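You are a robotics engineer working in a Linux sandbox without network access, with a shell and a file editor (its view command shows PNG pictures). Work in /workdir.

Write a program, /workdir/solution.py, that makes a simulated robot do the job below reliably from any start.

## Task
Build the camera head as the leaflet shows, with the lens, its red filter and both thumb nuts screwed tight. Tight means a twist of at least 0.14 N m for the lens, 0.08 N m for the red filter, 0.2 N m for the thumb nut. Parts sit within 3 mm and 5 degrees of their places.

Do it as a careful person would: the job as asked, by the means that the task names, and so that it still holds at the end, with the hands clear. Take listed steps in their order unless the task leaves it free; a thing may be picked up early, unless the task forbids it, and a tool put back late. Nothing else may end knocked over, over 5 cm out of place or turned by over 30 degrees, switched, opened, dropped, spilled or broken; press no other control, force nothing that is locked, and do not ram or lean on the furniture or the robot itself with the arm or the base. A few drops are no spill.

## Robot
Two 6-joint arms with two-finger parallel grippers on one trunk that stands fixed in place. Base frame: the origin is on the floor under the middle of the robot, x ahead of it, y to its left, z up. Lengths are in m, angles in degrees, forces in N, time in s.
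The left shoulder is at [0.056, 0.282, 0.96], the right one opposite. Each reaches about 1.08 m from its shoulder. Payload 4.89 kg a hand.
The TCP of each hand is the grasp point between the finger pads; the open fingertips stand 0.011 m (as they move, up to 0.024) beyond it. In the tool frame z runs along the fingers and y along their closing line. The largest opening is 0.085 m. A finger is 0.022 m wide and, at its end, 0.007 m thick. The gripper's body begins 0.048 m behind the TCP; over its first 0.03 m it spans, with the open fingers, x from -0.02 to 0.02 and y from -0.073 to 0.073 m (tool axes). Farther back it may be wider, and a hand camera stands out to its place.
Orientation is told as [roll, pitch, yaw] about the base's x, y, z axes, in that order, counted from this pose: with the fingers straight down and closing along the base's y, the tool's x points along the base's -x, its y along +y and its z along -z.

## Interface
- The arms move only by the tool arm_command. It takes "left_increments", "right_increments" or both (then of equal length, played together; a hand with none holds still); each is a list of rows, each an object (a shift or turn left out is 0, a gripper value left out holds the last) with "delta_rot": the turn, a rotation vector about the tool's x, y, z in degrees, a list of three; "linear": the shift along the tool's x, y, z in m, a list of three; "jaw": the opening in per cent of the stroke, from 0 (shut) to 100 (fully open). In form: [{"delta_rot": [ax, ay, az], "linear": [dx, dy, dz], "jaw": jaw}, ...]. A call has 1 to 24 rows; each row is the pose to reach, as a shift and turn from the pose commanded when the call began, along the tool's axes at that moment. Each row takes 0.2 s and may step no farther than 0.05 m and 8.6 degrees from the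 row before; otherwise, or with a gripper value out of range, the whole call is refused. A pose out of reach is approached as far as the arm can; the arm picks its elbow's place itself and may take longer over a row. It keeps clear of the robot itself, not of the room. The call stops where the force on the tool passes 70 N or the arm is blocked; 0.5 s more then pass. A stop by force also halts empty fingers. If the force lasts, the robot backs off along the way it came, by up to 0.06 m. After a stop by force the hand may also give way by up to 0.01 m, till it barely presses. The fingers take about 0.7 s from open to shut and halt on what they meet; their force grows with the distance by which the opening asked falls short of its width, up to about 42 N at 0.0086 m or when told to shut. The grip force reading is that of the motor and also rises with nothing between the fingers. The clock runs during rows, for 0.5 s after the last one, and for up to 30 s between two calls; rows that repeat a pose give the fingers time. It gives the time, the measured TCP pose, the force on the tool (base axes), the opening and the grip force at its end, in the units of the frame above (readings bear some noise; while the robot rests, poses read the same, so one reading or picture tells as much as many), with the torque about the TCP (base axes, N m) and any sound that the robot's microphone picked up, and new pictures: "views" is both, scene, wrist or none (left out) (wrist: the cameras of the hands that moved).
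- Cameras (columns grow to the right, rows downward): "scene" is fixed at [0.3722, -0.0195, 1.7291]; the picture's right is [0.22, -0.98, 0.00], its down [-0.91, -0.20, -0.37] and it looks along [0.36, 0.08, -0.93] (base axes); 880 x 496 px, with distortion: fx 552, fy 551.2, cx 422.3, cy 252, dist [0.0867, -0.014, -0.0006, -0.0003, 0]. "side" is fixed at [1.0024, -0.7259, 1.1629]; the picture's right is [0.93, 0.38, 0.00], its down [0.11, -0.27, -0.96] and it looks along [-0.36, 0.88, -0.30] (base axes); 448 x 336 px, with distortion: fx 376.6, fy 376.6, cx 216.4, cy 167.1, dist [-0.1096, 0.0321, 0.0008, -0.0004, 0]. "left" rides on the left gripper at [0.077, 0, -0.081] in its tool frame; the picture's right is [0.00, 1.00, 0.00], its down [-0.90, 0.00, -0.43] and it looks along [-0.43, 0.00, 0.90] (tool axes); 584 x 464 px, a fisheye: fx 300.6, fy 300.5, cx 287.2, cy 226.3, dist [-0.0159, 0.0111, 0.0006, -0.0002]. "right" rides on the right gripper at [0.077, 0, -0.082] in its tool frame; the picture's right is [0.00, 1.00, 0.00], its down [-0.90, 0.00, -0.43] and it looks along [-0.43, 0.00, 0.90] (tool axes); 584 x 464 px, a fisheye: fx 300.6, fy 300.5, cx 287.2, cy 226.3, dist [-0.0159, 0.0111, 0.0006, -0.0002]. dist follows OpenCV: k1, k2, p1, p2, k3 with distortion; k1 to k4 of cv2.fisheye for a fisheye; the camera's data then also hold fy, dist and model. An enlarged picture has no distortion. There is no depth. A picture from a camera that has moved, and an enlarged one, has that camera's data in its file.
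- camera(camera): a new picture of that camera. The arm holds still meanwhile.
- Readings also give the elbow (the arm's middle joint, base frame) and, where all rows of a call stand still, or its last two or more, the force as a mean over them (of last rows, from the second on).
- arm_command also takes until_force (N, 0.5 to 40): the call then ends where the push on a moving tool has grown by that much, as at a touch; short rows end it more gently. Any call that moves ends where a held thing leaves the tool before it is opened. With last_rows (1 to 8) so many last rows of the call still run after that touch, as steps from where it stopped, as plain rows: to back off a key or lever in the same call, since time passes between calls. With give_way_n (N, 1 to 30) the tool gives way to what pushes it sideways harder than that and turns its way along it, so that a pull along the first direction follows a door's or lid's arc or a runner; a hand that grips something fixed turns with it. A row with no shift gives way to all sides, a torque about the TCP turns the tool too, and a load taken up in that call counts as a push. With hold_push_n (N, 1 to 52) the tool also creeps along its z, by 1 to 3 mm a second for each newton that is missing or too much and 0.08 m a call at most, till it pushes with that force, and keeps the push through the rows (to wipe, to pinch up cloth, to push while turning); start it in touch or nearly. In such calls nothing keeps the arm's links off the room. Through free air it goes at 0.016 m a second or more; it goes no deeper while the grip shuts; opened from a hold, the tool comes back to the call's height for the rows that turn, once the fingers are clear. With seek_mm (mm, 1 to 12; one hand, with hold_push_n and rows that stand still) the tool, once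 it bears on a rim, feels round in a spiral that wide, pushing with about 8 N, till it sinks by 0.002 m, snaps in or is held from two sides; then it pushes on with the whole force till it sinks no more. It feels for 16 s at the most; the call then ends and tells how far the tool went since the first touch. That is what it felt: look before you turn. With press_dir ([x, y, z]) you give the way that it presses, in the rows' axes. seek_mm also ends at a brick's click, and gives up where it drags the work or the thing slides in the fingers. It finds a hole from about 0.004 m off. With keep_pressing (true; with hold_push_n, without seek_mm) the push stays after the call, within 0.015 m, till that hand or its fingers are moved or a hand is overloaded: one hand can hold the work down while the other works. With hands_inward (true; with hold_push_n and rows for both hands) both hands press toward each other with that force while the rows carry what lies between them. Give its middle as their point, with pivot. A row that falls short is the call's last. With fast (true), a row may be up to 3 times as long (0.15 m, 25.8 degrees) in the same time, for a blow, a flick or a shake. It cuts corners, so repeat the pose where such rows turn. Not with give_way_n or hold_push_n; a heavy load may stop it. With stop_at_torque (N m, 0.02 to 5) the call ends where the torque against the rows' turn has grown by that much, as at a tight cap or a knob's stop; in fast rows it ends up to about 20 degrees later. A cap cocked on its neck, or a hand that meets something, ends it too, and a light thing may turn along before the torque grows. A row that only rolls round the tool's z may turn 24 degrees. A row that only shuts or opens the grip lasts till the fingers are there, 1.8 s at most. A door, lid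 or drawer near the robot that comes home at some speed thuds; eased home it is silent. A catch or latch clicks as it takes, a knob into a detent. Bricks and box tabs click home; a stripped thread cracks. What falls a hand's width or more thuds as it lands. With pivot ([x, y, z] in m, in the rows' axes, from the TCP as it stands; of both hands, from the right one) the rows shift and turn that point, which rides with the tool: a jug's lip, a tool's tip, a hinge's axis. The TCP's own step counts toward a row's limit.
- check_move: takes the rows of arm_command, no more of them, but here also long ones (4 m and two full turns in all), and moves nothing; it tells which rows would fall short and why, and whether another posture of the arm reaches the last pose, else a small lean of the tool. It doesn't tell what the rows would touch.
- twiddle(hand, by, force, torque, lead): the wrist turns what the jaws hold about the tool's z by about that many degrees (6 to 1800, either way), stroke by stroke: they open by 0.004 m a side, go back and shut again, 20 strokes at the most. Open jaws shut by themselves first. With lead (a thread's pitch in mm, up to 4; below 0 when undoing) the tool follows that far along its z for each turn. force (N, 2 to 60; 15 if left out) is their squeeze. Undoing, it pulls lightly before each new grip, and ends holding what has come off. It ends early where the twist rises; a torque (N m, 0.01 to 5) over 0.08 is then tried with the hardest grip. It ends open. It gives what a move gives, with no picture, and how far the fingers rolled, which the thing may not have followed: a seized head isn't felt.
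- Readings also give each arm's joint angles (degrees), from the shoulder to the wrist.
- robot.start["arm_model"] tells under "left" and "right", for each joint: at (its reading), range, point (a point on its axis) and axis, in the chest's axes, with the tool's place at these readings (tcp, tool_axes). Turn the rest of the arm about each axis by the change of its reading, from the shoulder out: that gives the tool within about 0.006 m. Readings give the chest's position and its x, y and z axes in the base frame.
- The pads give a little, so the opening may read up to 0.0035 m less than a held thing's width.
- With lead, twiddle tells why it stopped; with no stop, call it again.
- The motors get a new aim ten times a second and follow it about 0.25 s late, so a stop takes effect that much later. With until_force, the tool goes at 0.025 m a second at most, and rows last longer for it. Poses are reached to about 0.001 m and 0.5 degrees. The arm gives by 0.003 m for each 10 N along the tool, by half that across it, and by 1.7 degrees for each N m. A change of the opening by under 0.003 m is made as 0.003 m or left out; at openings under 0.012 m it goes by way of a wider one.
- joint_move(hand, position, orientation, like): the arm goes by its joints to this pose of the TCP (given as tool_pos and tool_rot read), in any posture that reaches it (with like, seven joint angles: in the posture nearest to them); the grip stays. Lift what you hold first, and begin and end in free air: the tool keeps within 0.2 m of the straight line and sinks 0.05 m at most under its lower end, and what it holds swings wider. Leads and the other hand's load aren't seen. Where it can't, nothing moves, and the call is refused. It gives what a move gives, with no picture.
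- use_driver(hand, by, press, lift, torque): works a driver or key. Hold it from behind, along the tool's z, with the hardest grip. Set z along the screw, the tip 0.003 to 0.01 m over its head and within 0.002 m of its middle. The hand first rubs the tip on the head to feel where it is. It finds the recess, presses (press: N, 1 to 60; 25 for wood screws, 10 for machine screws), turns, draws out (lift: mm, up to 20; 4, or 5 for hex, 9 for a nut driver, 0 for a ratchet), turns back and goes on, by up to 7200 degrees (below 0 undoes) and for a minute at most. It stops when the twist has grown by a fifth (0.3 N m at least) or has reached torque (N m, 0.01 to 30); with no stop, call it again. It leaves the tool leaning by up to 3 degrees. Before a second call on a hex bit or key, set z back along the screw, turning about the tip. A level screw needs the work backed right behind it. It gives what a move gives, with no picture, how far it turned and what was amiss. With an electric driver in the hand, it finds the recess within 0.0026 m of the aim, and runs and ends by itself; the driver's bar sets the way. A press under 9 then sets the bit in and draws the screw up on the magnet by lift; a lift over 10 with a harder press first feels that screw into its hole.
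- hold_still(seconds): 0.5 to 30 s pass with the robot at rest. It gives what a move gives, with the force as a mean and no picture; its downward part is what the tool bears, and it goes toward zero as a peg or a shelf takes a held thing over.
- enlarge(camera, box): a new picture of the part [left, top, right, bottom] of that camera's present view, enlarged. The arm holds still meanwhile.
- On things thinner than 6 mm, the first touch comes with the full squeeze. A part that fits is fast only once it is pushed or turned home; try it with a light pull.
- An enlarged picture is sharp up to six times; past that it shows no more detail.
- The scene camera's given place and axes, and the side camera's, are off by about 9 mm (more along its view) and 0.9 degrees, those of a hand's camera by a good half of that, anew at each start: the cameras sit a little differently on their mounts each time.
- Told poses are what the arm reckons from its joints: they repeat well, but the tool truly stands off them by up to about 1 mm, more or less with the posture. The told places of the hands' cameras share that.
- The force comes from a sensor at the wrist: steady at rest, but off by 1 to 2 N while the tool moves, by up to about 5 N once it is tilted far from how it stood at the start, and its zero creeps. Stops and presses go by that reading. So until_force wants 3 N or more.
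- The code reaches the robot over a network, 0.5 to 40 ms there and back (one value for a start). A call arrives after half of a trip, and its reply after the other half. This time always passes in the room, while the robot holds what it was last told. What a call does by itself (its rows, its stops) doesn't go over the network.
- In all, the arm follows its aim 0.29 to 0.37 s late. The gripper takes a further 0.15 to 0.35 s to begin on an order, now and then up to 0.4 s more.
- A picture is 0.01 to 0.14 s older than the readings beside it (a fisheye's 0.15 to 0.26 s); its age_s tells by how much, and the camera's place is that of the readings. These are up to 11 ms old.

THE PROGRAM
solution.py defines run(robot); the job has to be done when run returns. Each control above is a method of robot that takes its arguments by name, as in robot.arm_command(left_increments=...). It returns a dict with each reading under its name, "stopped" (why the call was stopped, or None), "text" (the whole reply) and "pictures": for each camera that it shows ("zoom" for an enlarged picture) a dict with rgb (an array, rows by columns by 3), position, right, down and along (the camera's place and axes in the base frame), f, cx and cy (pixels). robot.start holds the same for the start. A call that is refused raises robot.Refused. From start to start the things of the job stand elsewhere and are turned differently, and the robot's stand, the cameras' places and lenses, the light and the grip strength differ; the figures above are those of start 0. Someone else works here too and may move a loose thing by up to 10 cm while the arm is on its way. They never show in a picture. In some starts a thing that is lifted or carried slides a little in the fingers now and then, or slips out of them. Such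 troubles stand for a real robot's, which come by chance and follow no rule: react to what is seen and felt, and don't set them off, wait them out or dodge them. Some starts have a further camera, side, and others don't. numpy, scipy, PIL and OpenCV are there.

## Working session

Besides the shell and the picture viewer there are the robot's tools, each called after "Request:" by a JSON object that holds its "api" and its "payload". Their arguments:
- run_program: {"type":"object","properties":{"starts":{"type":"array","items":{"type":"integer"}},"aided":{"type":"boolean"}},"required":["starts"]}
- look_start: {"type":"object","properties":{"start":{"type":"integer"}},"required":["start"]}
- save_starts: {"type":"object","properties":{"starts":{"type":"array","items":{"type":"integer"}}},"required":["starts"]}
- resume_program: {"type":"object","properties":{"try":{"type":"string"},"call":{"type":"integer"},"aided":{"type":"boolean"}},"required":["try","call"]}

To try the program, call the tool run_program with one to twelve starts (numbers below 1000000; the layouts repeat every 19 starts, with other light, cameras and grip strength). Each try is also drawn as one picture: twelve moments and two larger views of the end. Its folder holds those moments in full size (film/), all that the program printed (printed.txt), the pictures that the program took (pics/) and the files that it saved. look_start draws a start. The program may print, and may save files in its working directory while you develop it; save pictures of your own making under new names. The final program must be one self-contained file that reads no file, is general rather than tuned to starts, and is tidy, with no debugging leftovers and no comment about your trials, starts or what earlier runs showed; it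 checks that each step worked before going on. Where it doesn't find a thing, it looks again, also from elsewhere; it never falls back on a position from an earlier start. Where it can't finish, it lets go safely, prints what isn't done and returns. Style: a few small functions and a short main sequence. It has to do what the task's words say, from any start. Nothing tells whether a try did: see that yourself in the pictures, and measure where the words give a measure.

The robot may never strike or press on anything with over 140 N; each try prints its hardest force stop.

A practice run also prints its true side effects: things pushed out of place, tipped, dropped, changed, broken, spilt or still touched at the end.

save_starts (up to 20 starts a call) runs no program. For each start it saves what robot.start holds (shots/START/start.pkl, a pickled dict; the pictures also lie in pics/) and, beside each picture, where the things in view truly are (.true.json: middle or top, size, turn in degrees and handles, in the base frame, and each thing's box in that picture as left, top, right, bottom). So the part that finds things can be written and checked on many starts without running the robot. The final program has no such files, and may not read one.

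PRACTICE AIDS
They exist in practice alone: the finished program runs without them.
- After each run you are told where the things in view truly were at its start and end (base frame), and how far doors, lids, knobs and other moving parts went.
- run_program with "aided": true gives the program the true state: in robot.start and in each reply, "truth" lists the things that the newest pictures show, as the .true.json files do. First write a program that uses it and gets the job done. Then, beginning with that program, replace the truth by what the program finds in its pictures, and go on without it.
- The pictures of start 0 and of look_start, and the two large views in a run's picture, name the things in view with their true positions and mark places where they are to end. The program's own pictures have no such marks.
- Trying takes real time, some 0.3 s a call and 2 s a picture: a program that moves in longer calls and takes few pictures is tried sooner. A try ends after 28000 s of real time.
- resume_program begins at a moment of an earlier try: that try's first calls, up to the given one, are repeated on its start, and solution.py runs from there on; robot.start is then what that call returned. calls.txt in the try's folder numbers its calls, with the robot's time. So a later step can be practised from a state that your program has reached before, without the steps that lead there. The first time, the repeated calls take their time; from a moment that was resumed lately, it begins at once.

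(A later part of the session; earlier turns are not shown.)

View /workdir/dev/m0.png

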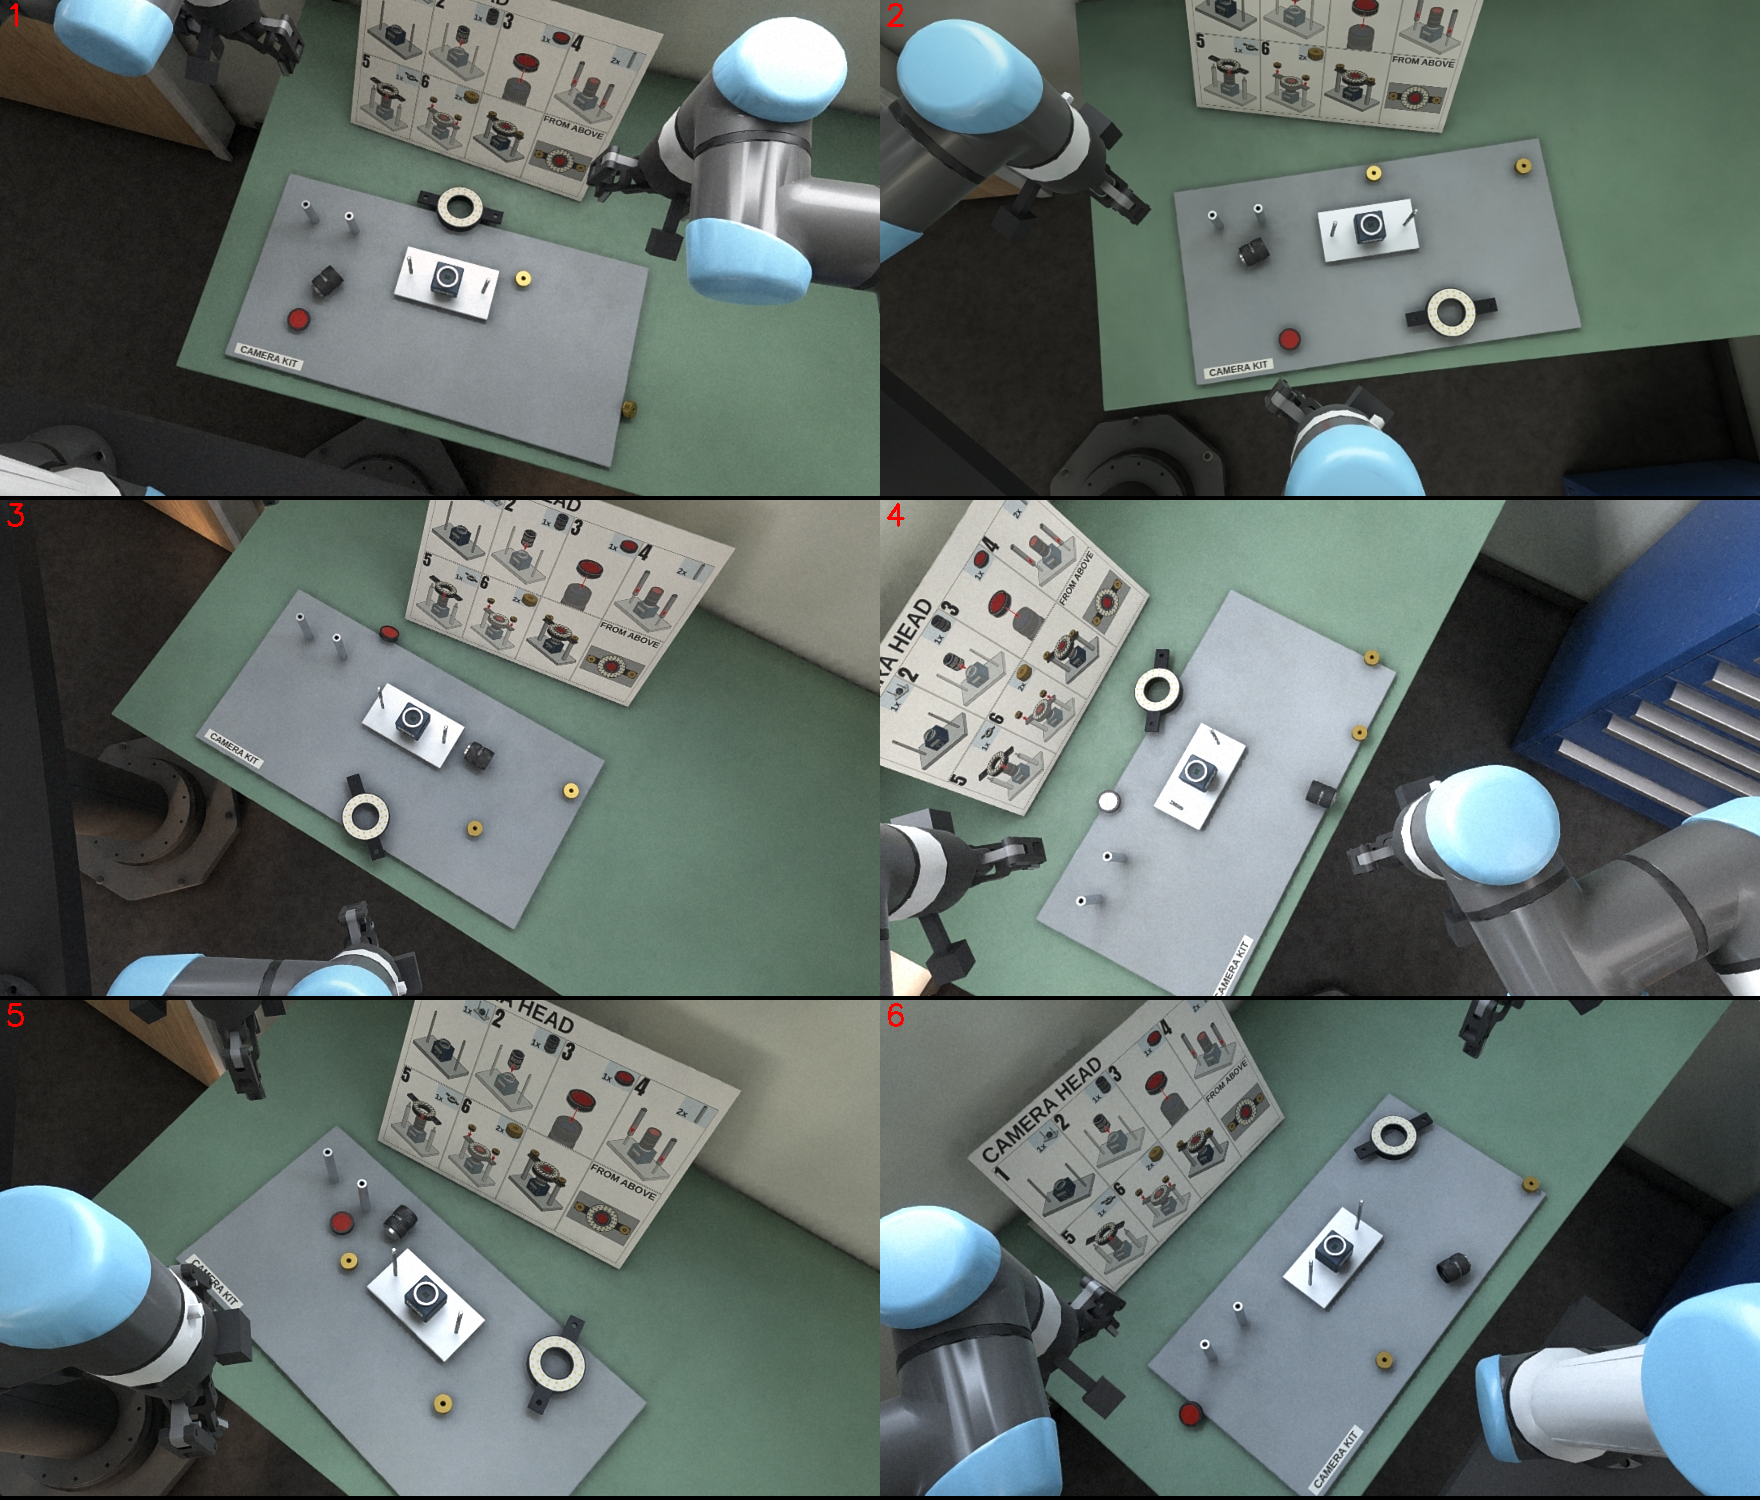

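View /workdir/dev/m1.png

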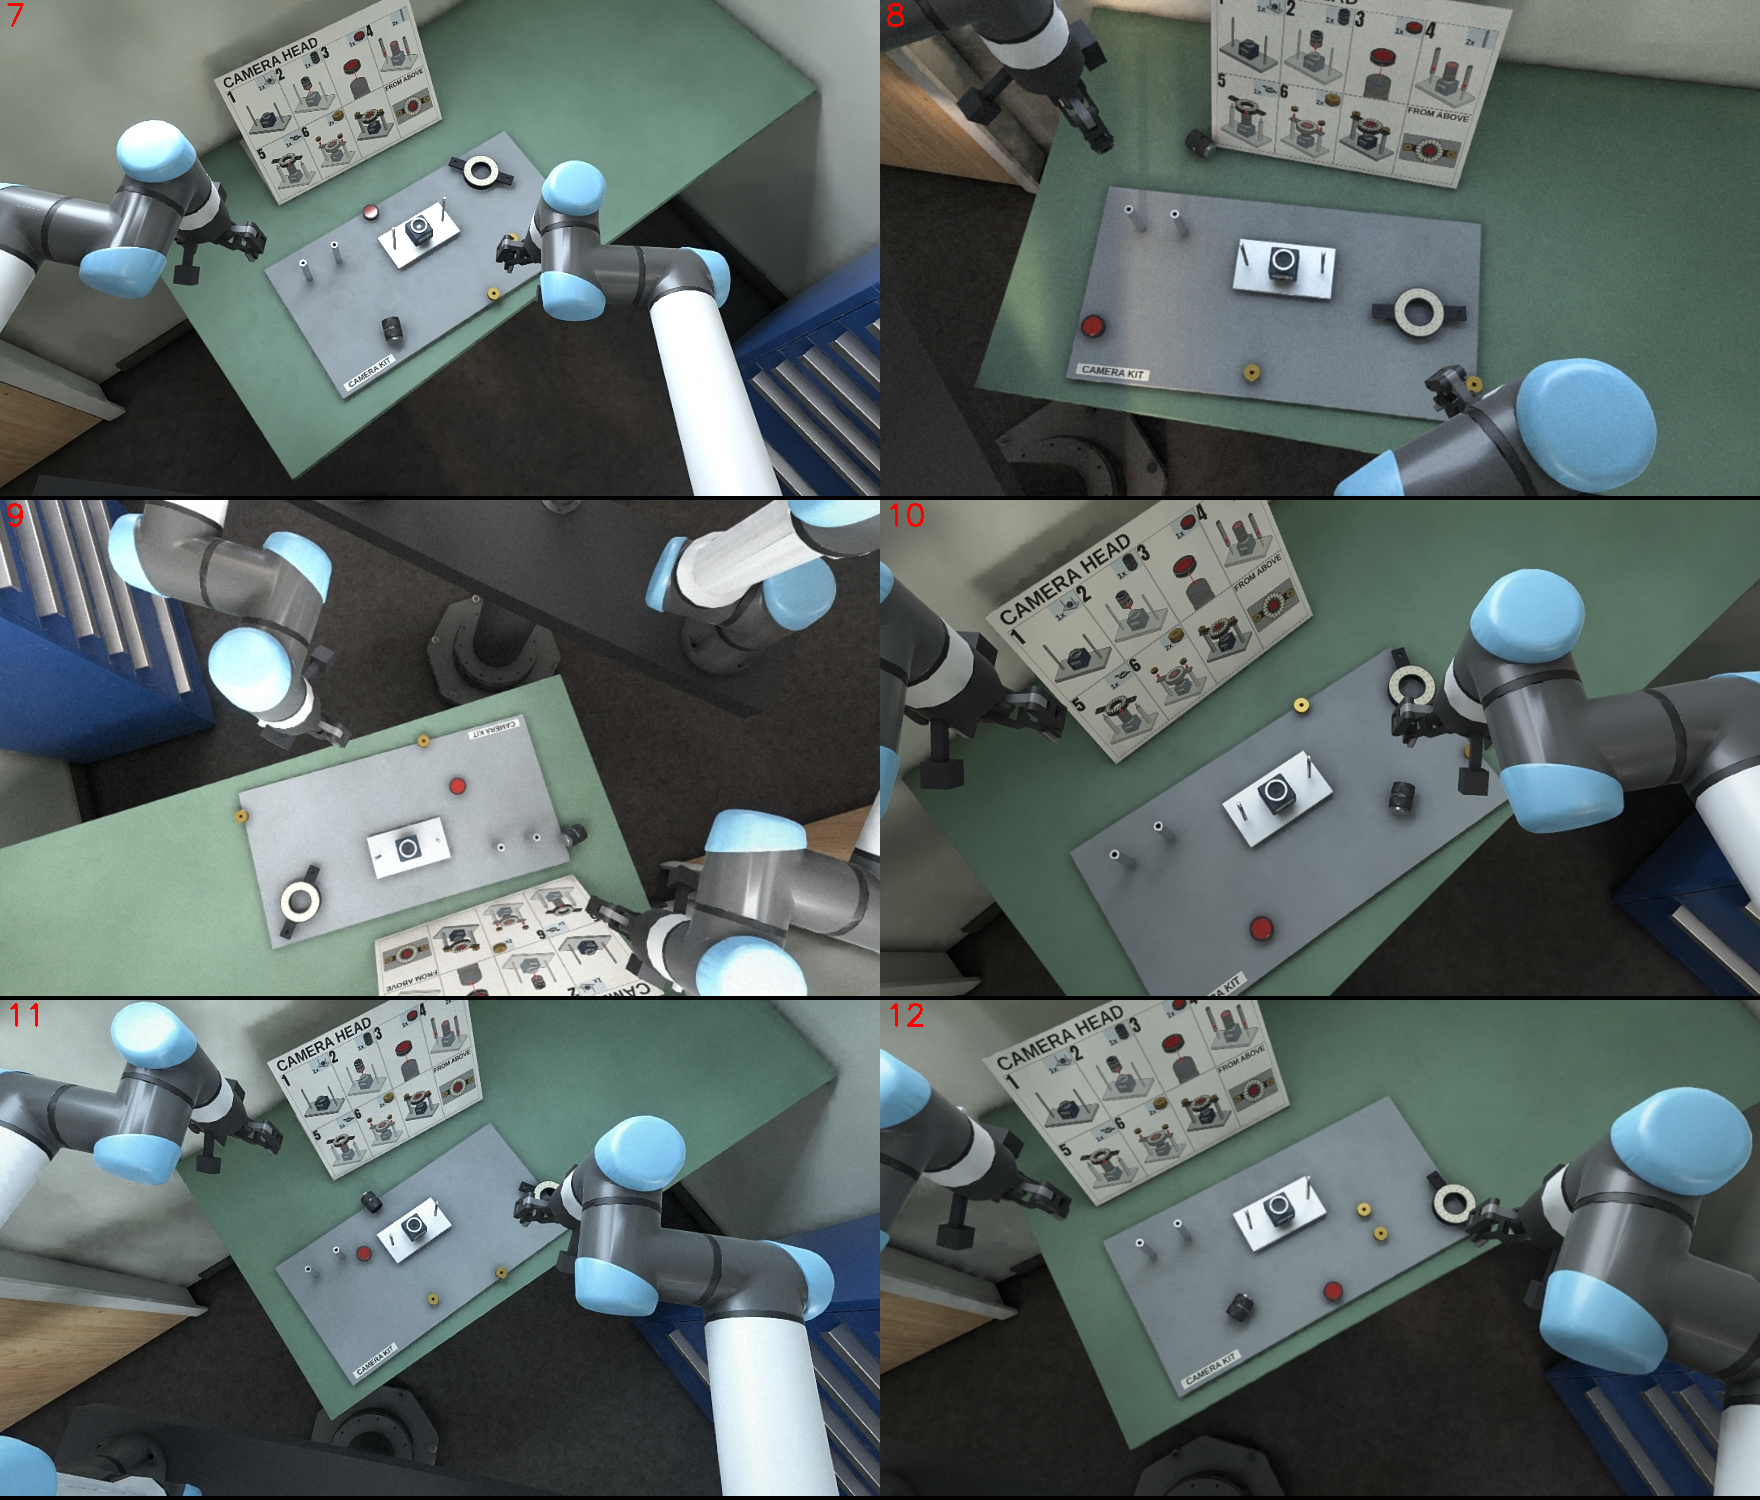

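View /workdir/dev/m2.png

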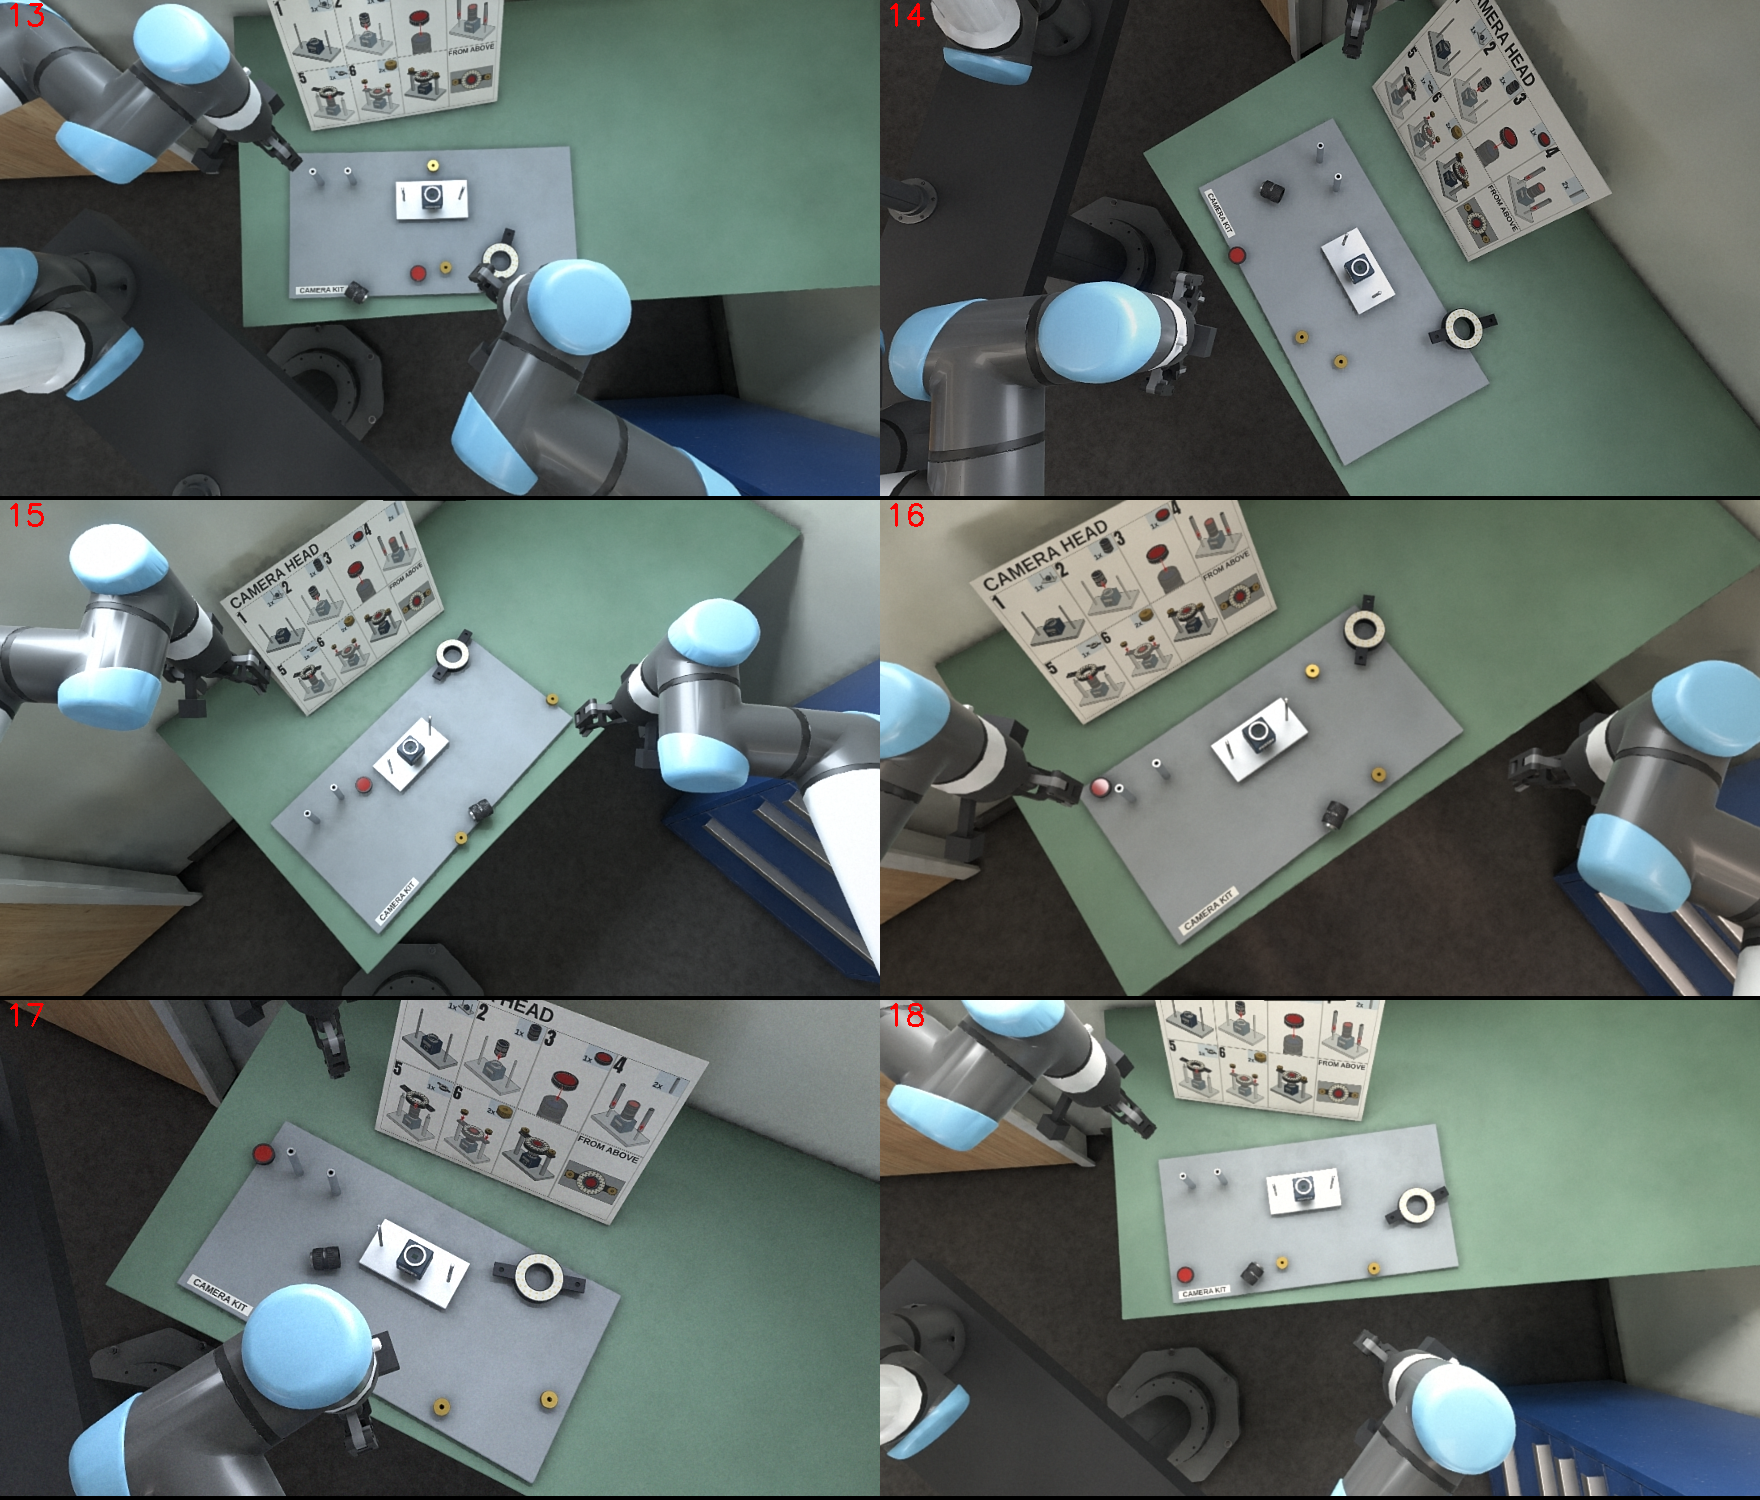

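```bash
cd /workdir; cat > dev/base.py <<'EOF'
import numpy as np, cv2, pickle, time
from scipy.spatial.transform import Rotation as Rot
R0=np.diag([-1.,1,-1])
def rpy(r): return Rot.from_euler('xyz',r,degrees=True).as_matrix()@R0
def down(yaw): return rpy([0,0,yaw])
class Arm:
    def __init__(s,robot,side):
        s.r=robot; s.side=side; s.take(robot.start)
    def take(s,o):
        s.o=o
        if s.side+'_tool_pos' in o:
            s.p=np.array(o[s.side+'_tool_pos']); s.R=rpy(o[s.side+'_tool_rot'])
            s.w=o[s.side+'_gripper_width']
        return o
    def cmd(s,rows,**k):
        return s.take(s.r.arm_command(**{s.side+'_increments':rows},**k))
    def go(s,p,R=None,jaw=None,step=0.04,**k):
        R=s.R if R is None else R
        while True:
            d=s.R.T@(np.array(p)-s.p); rv=Rot.from_matrix(s.R.T@R).as_rotvec(degrees=True)
            n=max(1,int(np.ceil(max(np.linalg.norm(d)/step,np.linalg.norm(rv)/8))))
            rows=[dict(linear=(d*i/n).tolist(),delta_rot=(rv*i/n).tolist()) for i in range(1,min(n,24)+1)]
            if jaw is not None:
                for r in rows: r['jaw']=jaw
            o=s.cmd(rows,**k)
            if n<=24 or o['stopped']: return o
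    def jaw(s,j): return s.cmd([dict(jaw=j)])
def save(name,pic):
    cv2.imwrite(name+'.png',pic['rgb'][...,::-1]); pickle.dump({k:v for k,v in pic.items() if k!='rgb'},open(name+'.pkl','wb'))
def project(pic,P):
    P=np.atleast_2d(P)-pic['position']
    c=np.stack([P@pic['right'],P@pic['down'],P@pic['along']],-1)
    m=pic.get('model'); d=pic.get('dist')
    if m=='fisheye':
        r=np.hypot(c[:,0],c[:,1])+1e-12; t=np.arctan2(r,c[:,2]); td=t*(1+d[0]*t**2+d[1]*t**4+d[2]*t**6+d[3]*t**8)
        x,y=c[:,0]/r*td,c[:,1]/r*td
    else:
        x,y=c[:,0]/c[:,2],c[:,1]/c[:,2]
        if d is not None:
            r2=x*x+y*y; k=1+d[0]*r2+d[1]*r2**2+d[4]*r2**3
            x,y=x*k+2*d[2]*x*y+d[3]*(r2+2*x*x),y*k+d[2]*(r2+2*y*y)+2*d[3]*x*y
    return np.stack([pic['cx']+pic['f']*x,pic['cy']+pic.get('fy',pic['f'])*y],-1)
EOF
cat dev/base.py > solution.py; cat >> solution.py <<'EOF'
def zoom(robot,cam,pic,P,half,name):
    u,v=project(pic,P)[0]
    o=robot.enlarge(camera=cam,box=[int(u-half),int(v-half*0.8),int(u+half),int(v+half*0.8)])
    z=o['pictures']['zoom']; print(name,o['text'],{k:(v if k!='rgb' else v.shape) for k,v in z.items()})
    save(name,z)
def run(robot):
    print(robot.start.get('truth'))
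    print([m for m in dir(robot) if not m.startswith('_')])
    T=robot.start['truth']
    L=Arm(robot,'left');R=Arm(robot,'right')
    o=L.go([0.45,0.5,1.1]);print(o['text']); print(o.keys())
    o=robot.enlarge(camera='scene',box=[140,0,450,230]); save('leaf',o['pictures']['zoom'])
    o=robot.enlarge(camera='side',box=[270,100,448,250]); save('leaf2',o['pictures']['zoom'])
    for nm,P,yaw,h in [('lens',[0.651,-0.047,0.768],0,0.09),('lens2',[0.651,-0.047,0.768],80,0.09),('lens3',[0.651,-0.047,0.768],-80,0.09),('nut',[0.602,0.016,0.757],0,0.08),('filter',[0.495,0.082,0.756],0,0.08),('body',[0.742,0.094,0.806],45,0.11),('ring',[0.946,0.047,0.759],0,0.13)]:
        P=np.array(P)
        R.go([R.p[0],R.p[1],0.93])
        R.go([P[0],P[1],0.93],down(yaw))
        o=R.go(P+[0,0,h],views='wrist'); print(o['text'])
        pic=o['pictures']['right']; save(nm,pic)
        zoom(robot,'right',pic,P,{'body':130,'ring':130}.get(nm,60),nm+'_z')
EOF
```

```text
(no output)
```

Request:
{"api": "run_program", "payload": {"starts": [0], "aided": true}}

```text
start 0: the program ran to its end; ended at 34 s after 31 calls; force stops 0; side effects: none; picture: runs/002_start0/film.png
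truly, at the start (base frame, m): camera body middle [0.742, 0.094, 0.806], turned -43.0 degrees; ring light middle [0.946, 0.047, 0.759], turned 4.0 degrees; spacer middle [0.648, 0.243, 0.793], turned -43.0 degrees; spacer middle [0.597, 0.29, 0.793], turned -43.0 degrees; lens middle [0.651, -0.047, 0.768], turned -87.0 degrees; red filter middle [0.495, 0.082, 0.756], turned -88.0 degrees; thumb nut middle [0.602, 0.016, 0.757], turned 64.0 degrees; thumb nut middle [0.858, -0.059, 0.757], turned -167.0 degrees; camera kit board middle [0.712, 0.061, 0.754], turned -43.0 degrees
truly, at the end (base frame, m): camera body middle [0.742, 0.094, 0.806], turned -43.0 degrees; ring light middle [0.946, 0.047, 0.759], turned 4.0 degrees; spacer middle [0.648, 0.243, 0.793], turned -43.0 degrees; spacer middle [0.597, 0.29, 0.793], turned -43.0 degrees; lens middle [0.651, -0.047, 0.768], turned -87.0 degrees; red filter middle [0.495, 0.082, 0.756], turned -88.0 degrees; thumb nut middle [0.602, 0.016, 0.757], turned 64.0 degrees; thumb nut middle [0.858, -0.059, 0.757], turned -167.0 degrees; camera kit board middle [0.712, 0.061, 0.754], turned -43.0 degrees; leaflet middle [0.974, 0.324, 0.873], turned -42.0 degrees
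ght': array([-0.0061,  1.    ,  0.0026]), 'down': array([0.9024, 0.0044, 0.4308]), 'along': array([ 0.4308,  0.0049, -0.9024]), 'f': 1428.6, 'cx': 292.8, 'cy': 298.2, 'age_s': 0.228, 'rgb': (584, 584, 3)}
clock: 31.1
left_tool_pos: [0.45, 0.4996, 1.0998]
left_tool_rot: [0.1, 0.0, 0.0]
left_wrist_force: [-0.1, -0.1, 0.0]
left_moment: [0.02, -0.02, -0.01]
left_gripper_width: 0.0851
left_gripper_force: 0.1
left_joint angles: [-31.2, -15.9, 0.0, 109.8, 94.0, 90.1, -31.2]
left_elbow: [-0.0363, 0.354, 1.3689]
right_tool_pos: [0.7425, 0.0942, 0.9156]
right_tool_rot: [-0.1, 0.1, 44.9]
right_wrist_force: [0.2, 0.6, 0.3]
right_moment: [-0.08, 0.0, 0.0]
right_gripper_width: 0.0851
right_gripper_force: 0.2
right_joint angles: [28.0, 56.4, 0.0, 39.1, 95.4, 90.1, -16.9]
right_elbow: [0.369, -0.248, 1.195]
right joints allow a turn about the tool's z of: [190.0, -150.0]
chest position: [-0.0, 0.0, 0.9599]
chest axes: [[1.0, 0.0, 0.0], [0.0, 1.0, 0.0], [0.0, 0.0, 1.0]]
body_z 1.97 times; it has an f, cx and cy of its own {'position': array([0.6879, 0.0397, 0.9968]), 'right': array([-0.7053,  0.7089, -0.0014]), 'down': array([0.6401, 0.6377, 0.4286]), 'along': array([ 0.3047,  0.3014, -0.9034]), 'f': 590.9, 'cx': 292.4, 'cy': 336.2, 'age_s': 0.234, 'rgb': (584, 584, 3)}
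clock: 34.0
left_tool_pos: [0.4501, 0.4996, 1.0998]
left_tool_rot: [0.1, 0.0, 0.0]
left_wrist_force: [-0.1, -0.2, -0.1]
left_moment: [0.02, -0.01, -0.01]
left_gripper_width: 0.0851
left_gripper_force: 0.1
left_joint angles: [-31.2, -15.9, 0.0, 109.8, 94.0, 90.1, -31.2]
left_elbow: [-0.0363, 0.354, 1.3689]
right_tool_pos: [0.8115, 0.0757, 0.9283]
right_tool_rot: [-0.1, -0.2, 29.7]
right_wrist_force: [0.0, 0.3, 0.4]
right_moment: [-0.05, 0.0, -0.01]
right_gripper_width: 0.0851
right_gripper_force: 0.0
right_joint angles: [24.9, 74.5, 0.0, 1.1, 75.9, 90.1, -4.8]
right_elbow: [0.4289, -0.2409, 1.0729]
right hand out of reach, approached as far as the arm can: row 1 (row 1: joint 3 at its end (1 is at the shoulder); short by 0.034 m and 0.0 degrees)
right joints allow a turn about the tool's z of: [180.0, -170.0]
chest position: [-0.0, 0.0, 0.9599]
chest axes: [[1.0, 0.0, 0.0], [0.0, 1.0, 0.0], [0.0, 0.0, 1.0]]
ring_z 1.67 times; it has an f, cx and cy of its own {'position': array([0.7444, 0.0367, 1.0096]), 'right': array([-0.4956,  0.8686, -0.0026]), 'down': array([0.7825, 0.4478, 0.4328]), 'along': array([ 0.377 ,  0.2125, -0.9015]), 'f': 501.4, 'cx': 502.5, 'cy': 167.3, 'age_s': 0.231, 'rgb': (584, 584, 3)}
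```

```bash
cd /workdir; ls -R runs/002_start0 | head -80; head -c 3000 runs/002_start0/printed.txt; cat runs/002_start0/calls.txt | cut -c1-150 | head -12
```

```text
runs/002_start0:
body.pkl
body.png
body_z.pkl
body_z.png
calls.txt
film
film.png
filter.pkl
filter.png
filter_z.pkl
filter_z.png
leaf.pkl
leaf.png
leaf2.pkl
leaf2.png
lens.pkl
lens.png
lens2.pkl
lens2.png
lens2_z.pkl
lens2_z.png
lens3.pkl
lens3.png
lens3_z.pkl
lens3_z.png
lens_z.pkl
lens_z.png
nut.pkl
nut.png
nut_z.pkl
nut_z.png
pics
printed.txt
ring.pkl
ring.png
ring_z.pkl
ring_z.png
solution.py

runs/002_start0/film:
00_0s.png
01_6s.png
02_6s.png
03_12s.png
04_18s.png
05_18s.png
06_23s.png
07_23s.png
08_28s.png
09_34s.png
10_34s.png
11_34s.png

runs/002_start0/pics:
000_left.json
000_left.png
000_right.json
000_right.png
000_scene.json
000_scene.png
000_side.json
000_side.png
002_zoom.json
002_zoom.png
003_zoom.json
003_zoom.png
006_right.json
006_right.png
008_zoom.json
008_zoom.png
011_right.json
011_right.png
012_zoom.json
012_zoom.png
016_right.json
016_right.png
018_zoom.json
018_zoom.png
021_right.json
[{'name': 'camera body', 'centre': [0.742, 0.094, 0.806], 'size': [0.156, 0.084, 0.113], 'yaw': -43.0, 'tilt': 0, 'foot_top_z': [0.75, 0.863]}, {'name': 'ring light', 'centre': [0.946, 0.047, 0.759], 'size': [0.144, 0.078, 0.018], 'yaw': 4.0, 'tilt': 0, 'foot_top_z': [0.75, 0.768]}, {'name': 'spacer', 'centre': [0.648, 0.243, 0.793], 'size': [0.014, 0.014, 0.086], 'yaw': -43.0, 'tilt': 0, 'foot_top_z': [0.75, 0.836]}, {'name': 'spacer', 'centre': [0.597, 0.29, 0.793], 'size': [0.014, 0.014, 0.086], 'yaw': -43.0, 'tilt': 0, 'foot_top_z': [0.75, 0.836]}, {'name': 'lens', 'centre': [0.651, -0.047, 0.768], 'size': [0.035, 0.035, 0.044], 'yaw': -87.0, 'tilt': 90, 'foot_top_z': [0.75, 0.785]}, {'name': 'red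 filter', 'centre': [0.495, 0.082, 0.756], 'size': [0.036, 0.036, 0.012], 'yaw': -88.0, 'tilt': 0, 'foot_top_z': [0.75, 0.762]}, {'name': 'thumb nut', 'centre': [0.602, 0.016, 0.757], 'size': [0.025, 0.025, 0.015], 'yaw': 64.0, 'tilt': 0, 'foot_top_z': [0.75, 0.765]}, {'name': 'thumb nut', 'centre': [0.858, -0.059, 0.757], 'size': [0.025, 0.025, 0.015], 'yaw': -167.0, 'tilt': 0, 'foot_top_z': [0.75, 0.765]}, {'name': 'camera kit board', 'centre': [0.712, 0.061, 0.754], 'size': [0.62, 0.32, 0.028], 'yaw': -43.0, 'tilt': 0, 'foot_top_z': [0.74, 0.768]}]
['Refused', 'start']
clock: 2.0
left_tool_pos: [0.4492, 0.4998, 1.0997]
left_tool_rot: [-0.2, -0.2, 0.0]
left_wrist_force: [0.3, -0.6, 0.2]
left_moment: [0.1, 0.04, 0.01]
left_gripper_width: 0.0851
left_gripper_force: 0.1
left_joint angles: [-31.5, -16.1, 0.0, 110.0, 93.9, 89.8, -31.5]
left_elbow: [-0.037, 0.3531, 1.3678]
right_tool_pos: [0.617, -0.1781, 1.0822]
right_tool_rot: [0.0, 0.0, 0.0]
right_wrist_force: [0.0, 0.5, 0.0]
right_moment: [-0.06, 0.0, 0.0]
right_gripper_width: 0.0851
right_gripper_force: 0.1
right_joint angles: [10.7, 14.1, 0.0, 83.0, 97.0, 90.0, 10.7]
right_elbow: [0.16, -0.394, 1.372]
left joints allow a turn about the tool's z of: [140.0, -200.0]
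chest position: [-0.0, 0.0, 0.9599]
chest axes: [[1.0, 0.0001, 0.0], [-0.0001, 1.0, 0.0], [0.0, 0.0, 1.0]]
dict_keys(['stopped', 'text', 'clock', 'left_tool_pos', 'left_tool_rot', 'left_wrist_force', 'left_moment', 'left_gripper_width', 'left_gripper_force', 'left_joint angles', 'left_elbow', 'right_tool_pos', 'right_tool_rot', 'right_wrist_force', 'right_moment', 'right_gripper_width', 'right_gripper_force', 'right_joint angles', 'right_elbow', "left joints allow a turn about the tool's z of", 'chest position', 'chest axes', 'truth', 'pictures'])
clock: 6.0
left_tool_pos: [0.4499, 0.4996, 1.0998]
left_tool_rot: [0.1, 0.0, 0.0]
left_wrist_force: [-0.1, -0.3, -0.2]
left_moment: [0.05, -0.01, -0.02]
left_gripper_width: 0.0851
left_gripper_force: 0.0
left_joint angles: [-31.2, -15.9, 0.0, 109.8, 94.0, 90.1, -31.2]
left_elbow: [-0.0363, 0.354, 1.3689]
right_tool_pos: [0.6515, -0.0469, 0.8586]
right_tool_rot: [0.0, 0.0, 0.0]
right_wrist_force: [0.2, 0.9, 0.0]
right_moment: [-0.12, 0.05, 0.0]
right_gripper_width: 0.0851
right_gripper_force: 0.01 2.0 s arm_command
2 2.1 s enlarge
3 2.1 s enlarge
4 3.6 s arm_command
5 5.0 s arm_command
6 6.0 s arm_command
7 6.0 s enlarge
8 7.1 s arm_command
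9 9.9 s arm_command
10 10.9 s arm_command
11 11.0 s enlarge
12 12.0 s arm_command
```

View /workdir/runs/002_start0/film.png

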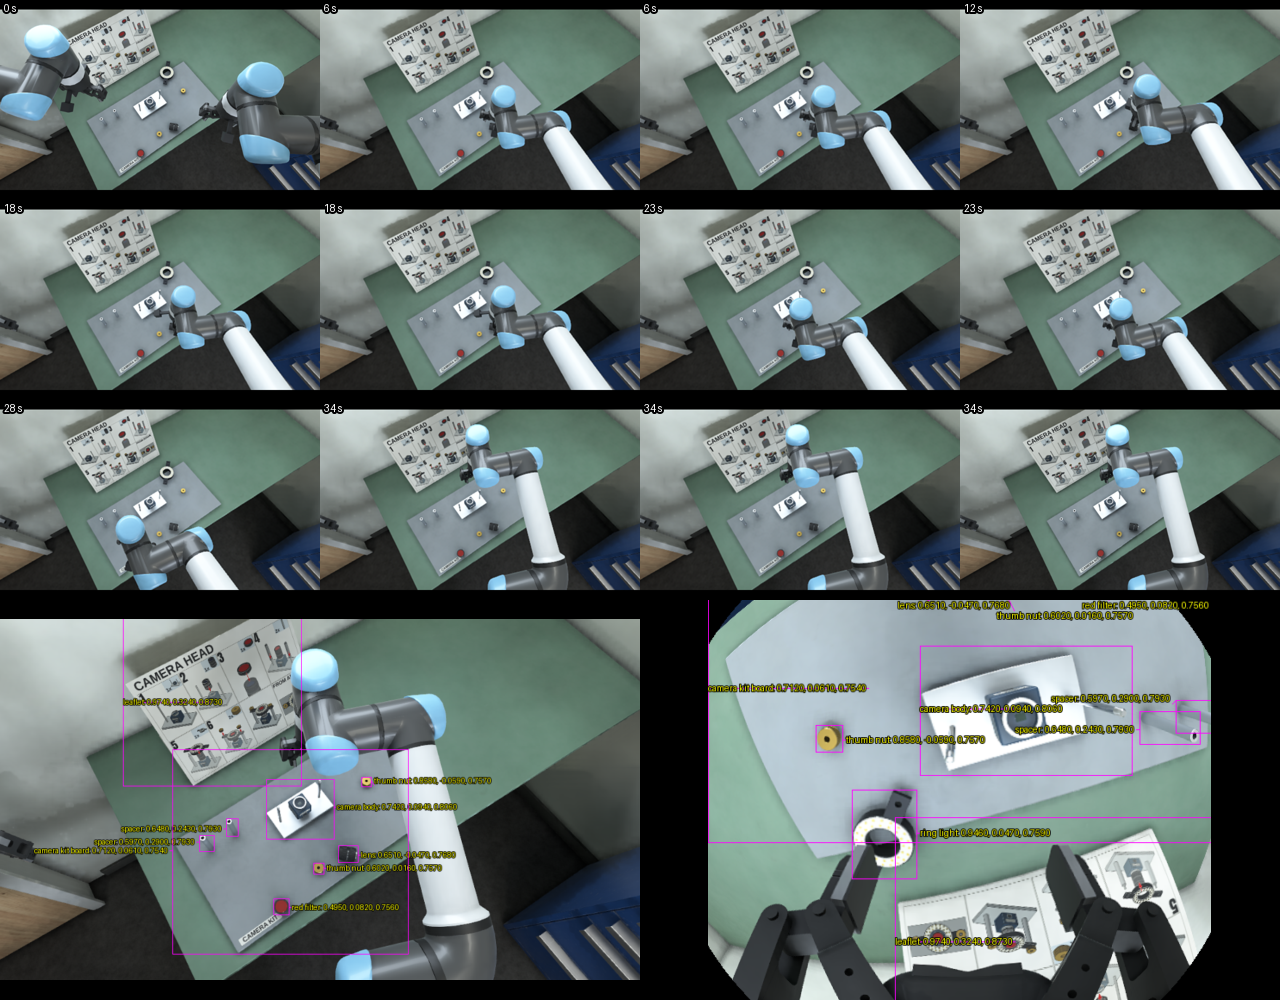

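```bash
cd /workdir/runs/002_start0; cat > /workdir/dev/mont.py <<'EOF'
import sys,cv2,numpy as np
out,cols,size=sys.argv[1],int(sys.argv[2]),int(sys.argv[3])
ims=[]
for f in sys.argv[4:]:
    im=cv2.imread(f); h,w=im.shape[:2]; sc=size/w
    im=cv2.resize(im,(size,int(h*sc)),interpolation=cv2.INTER_AREA if sc<1 else cv2.INTER_CUBIC)
    cv2.putText(im,f.split('/')[-1][:-4],(3,14),0,0.5,(0,0,255),1); ims.append(im)
rows=[]
for i in range(0,len(ims),cols):
    r=ims[i:i+cols]; H=max(x.shape[0] for x in r); c=np.zeros((H,size*cols,3),np.uint8)
    for j,x in enumerate(r): c[:x.shape[0],j*size:(j+1)*size]=x
    rows.append(c)
cv2.imwrite(out,np.vstack(rows))
EOF
python3 /workdir/dev/mont.py /workdir/dev/v.png 3 500 lens_z.png lens2_z.png lens3_z.png nut_z.png filter_z.png body_z.png lens.png body.png ring_z.png; python3 -c "
import cv2
im=cv2.imread('leaf.png');print(im.shape)
M=cv2.getRotationMatrix2D((440,400),-28,1.3); M[:,2]+=[160,20]
cv2.imwrite('/workdir/dev/v2.png',cv2.warpAffine(im,M,(1250,800)))"
```

```text
(497, 880, 3)
```

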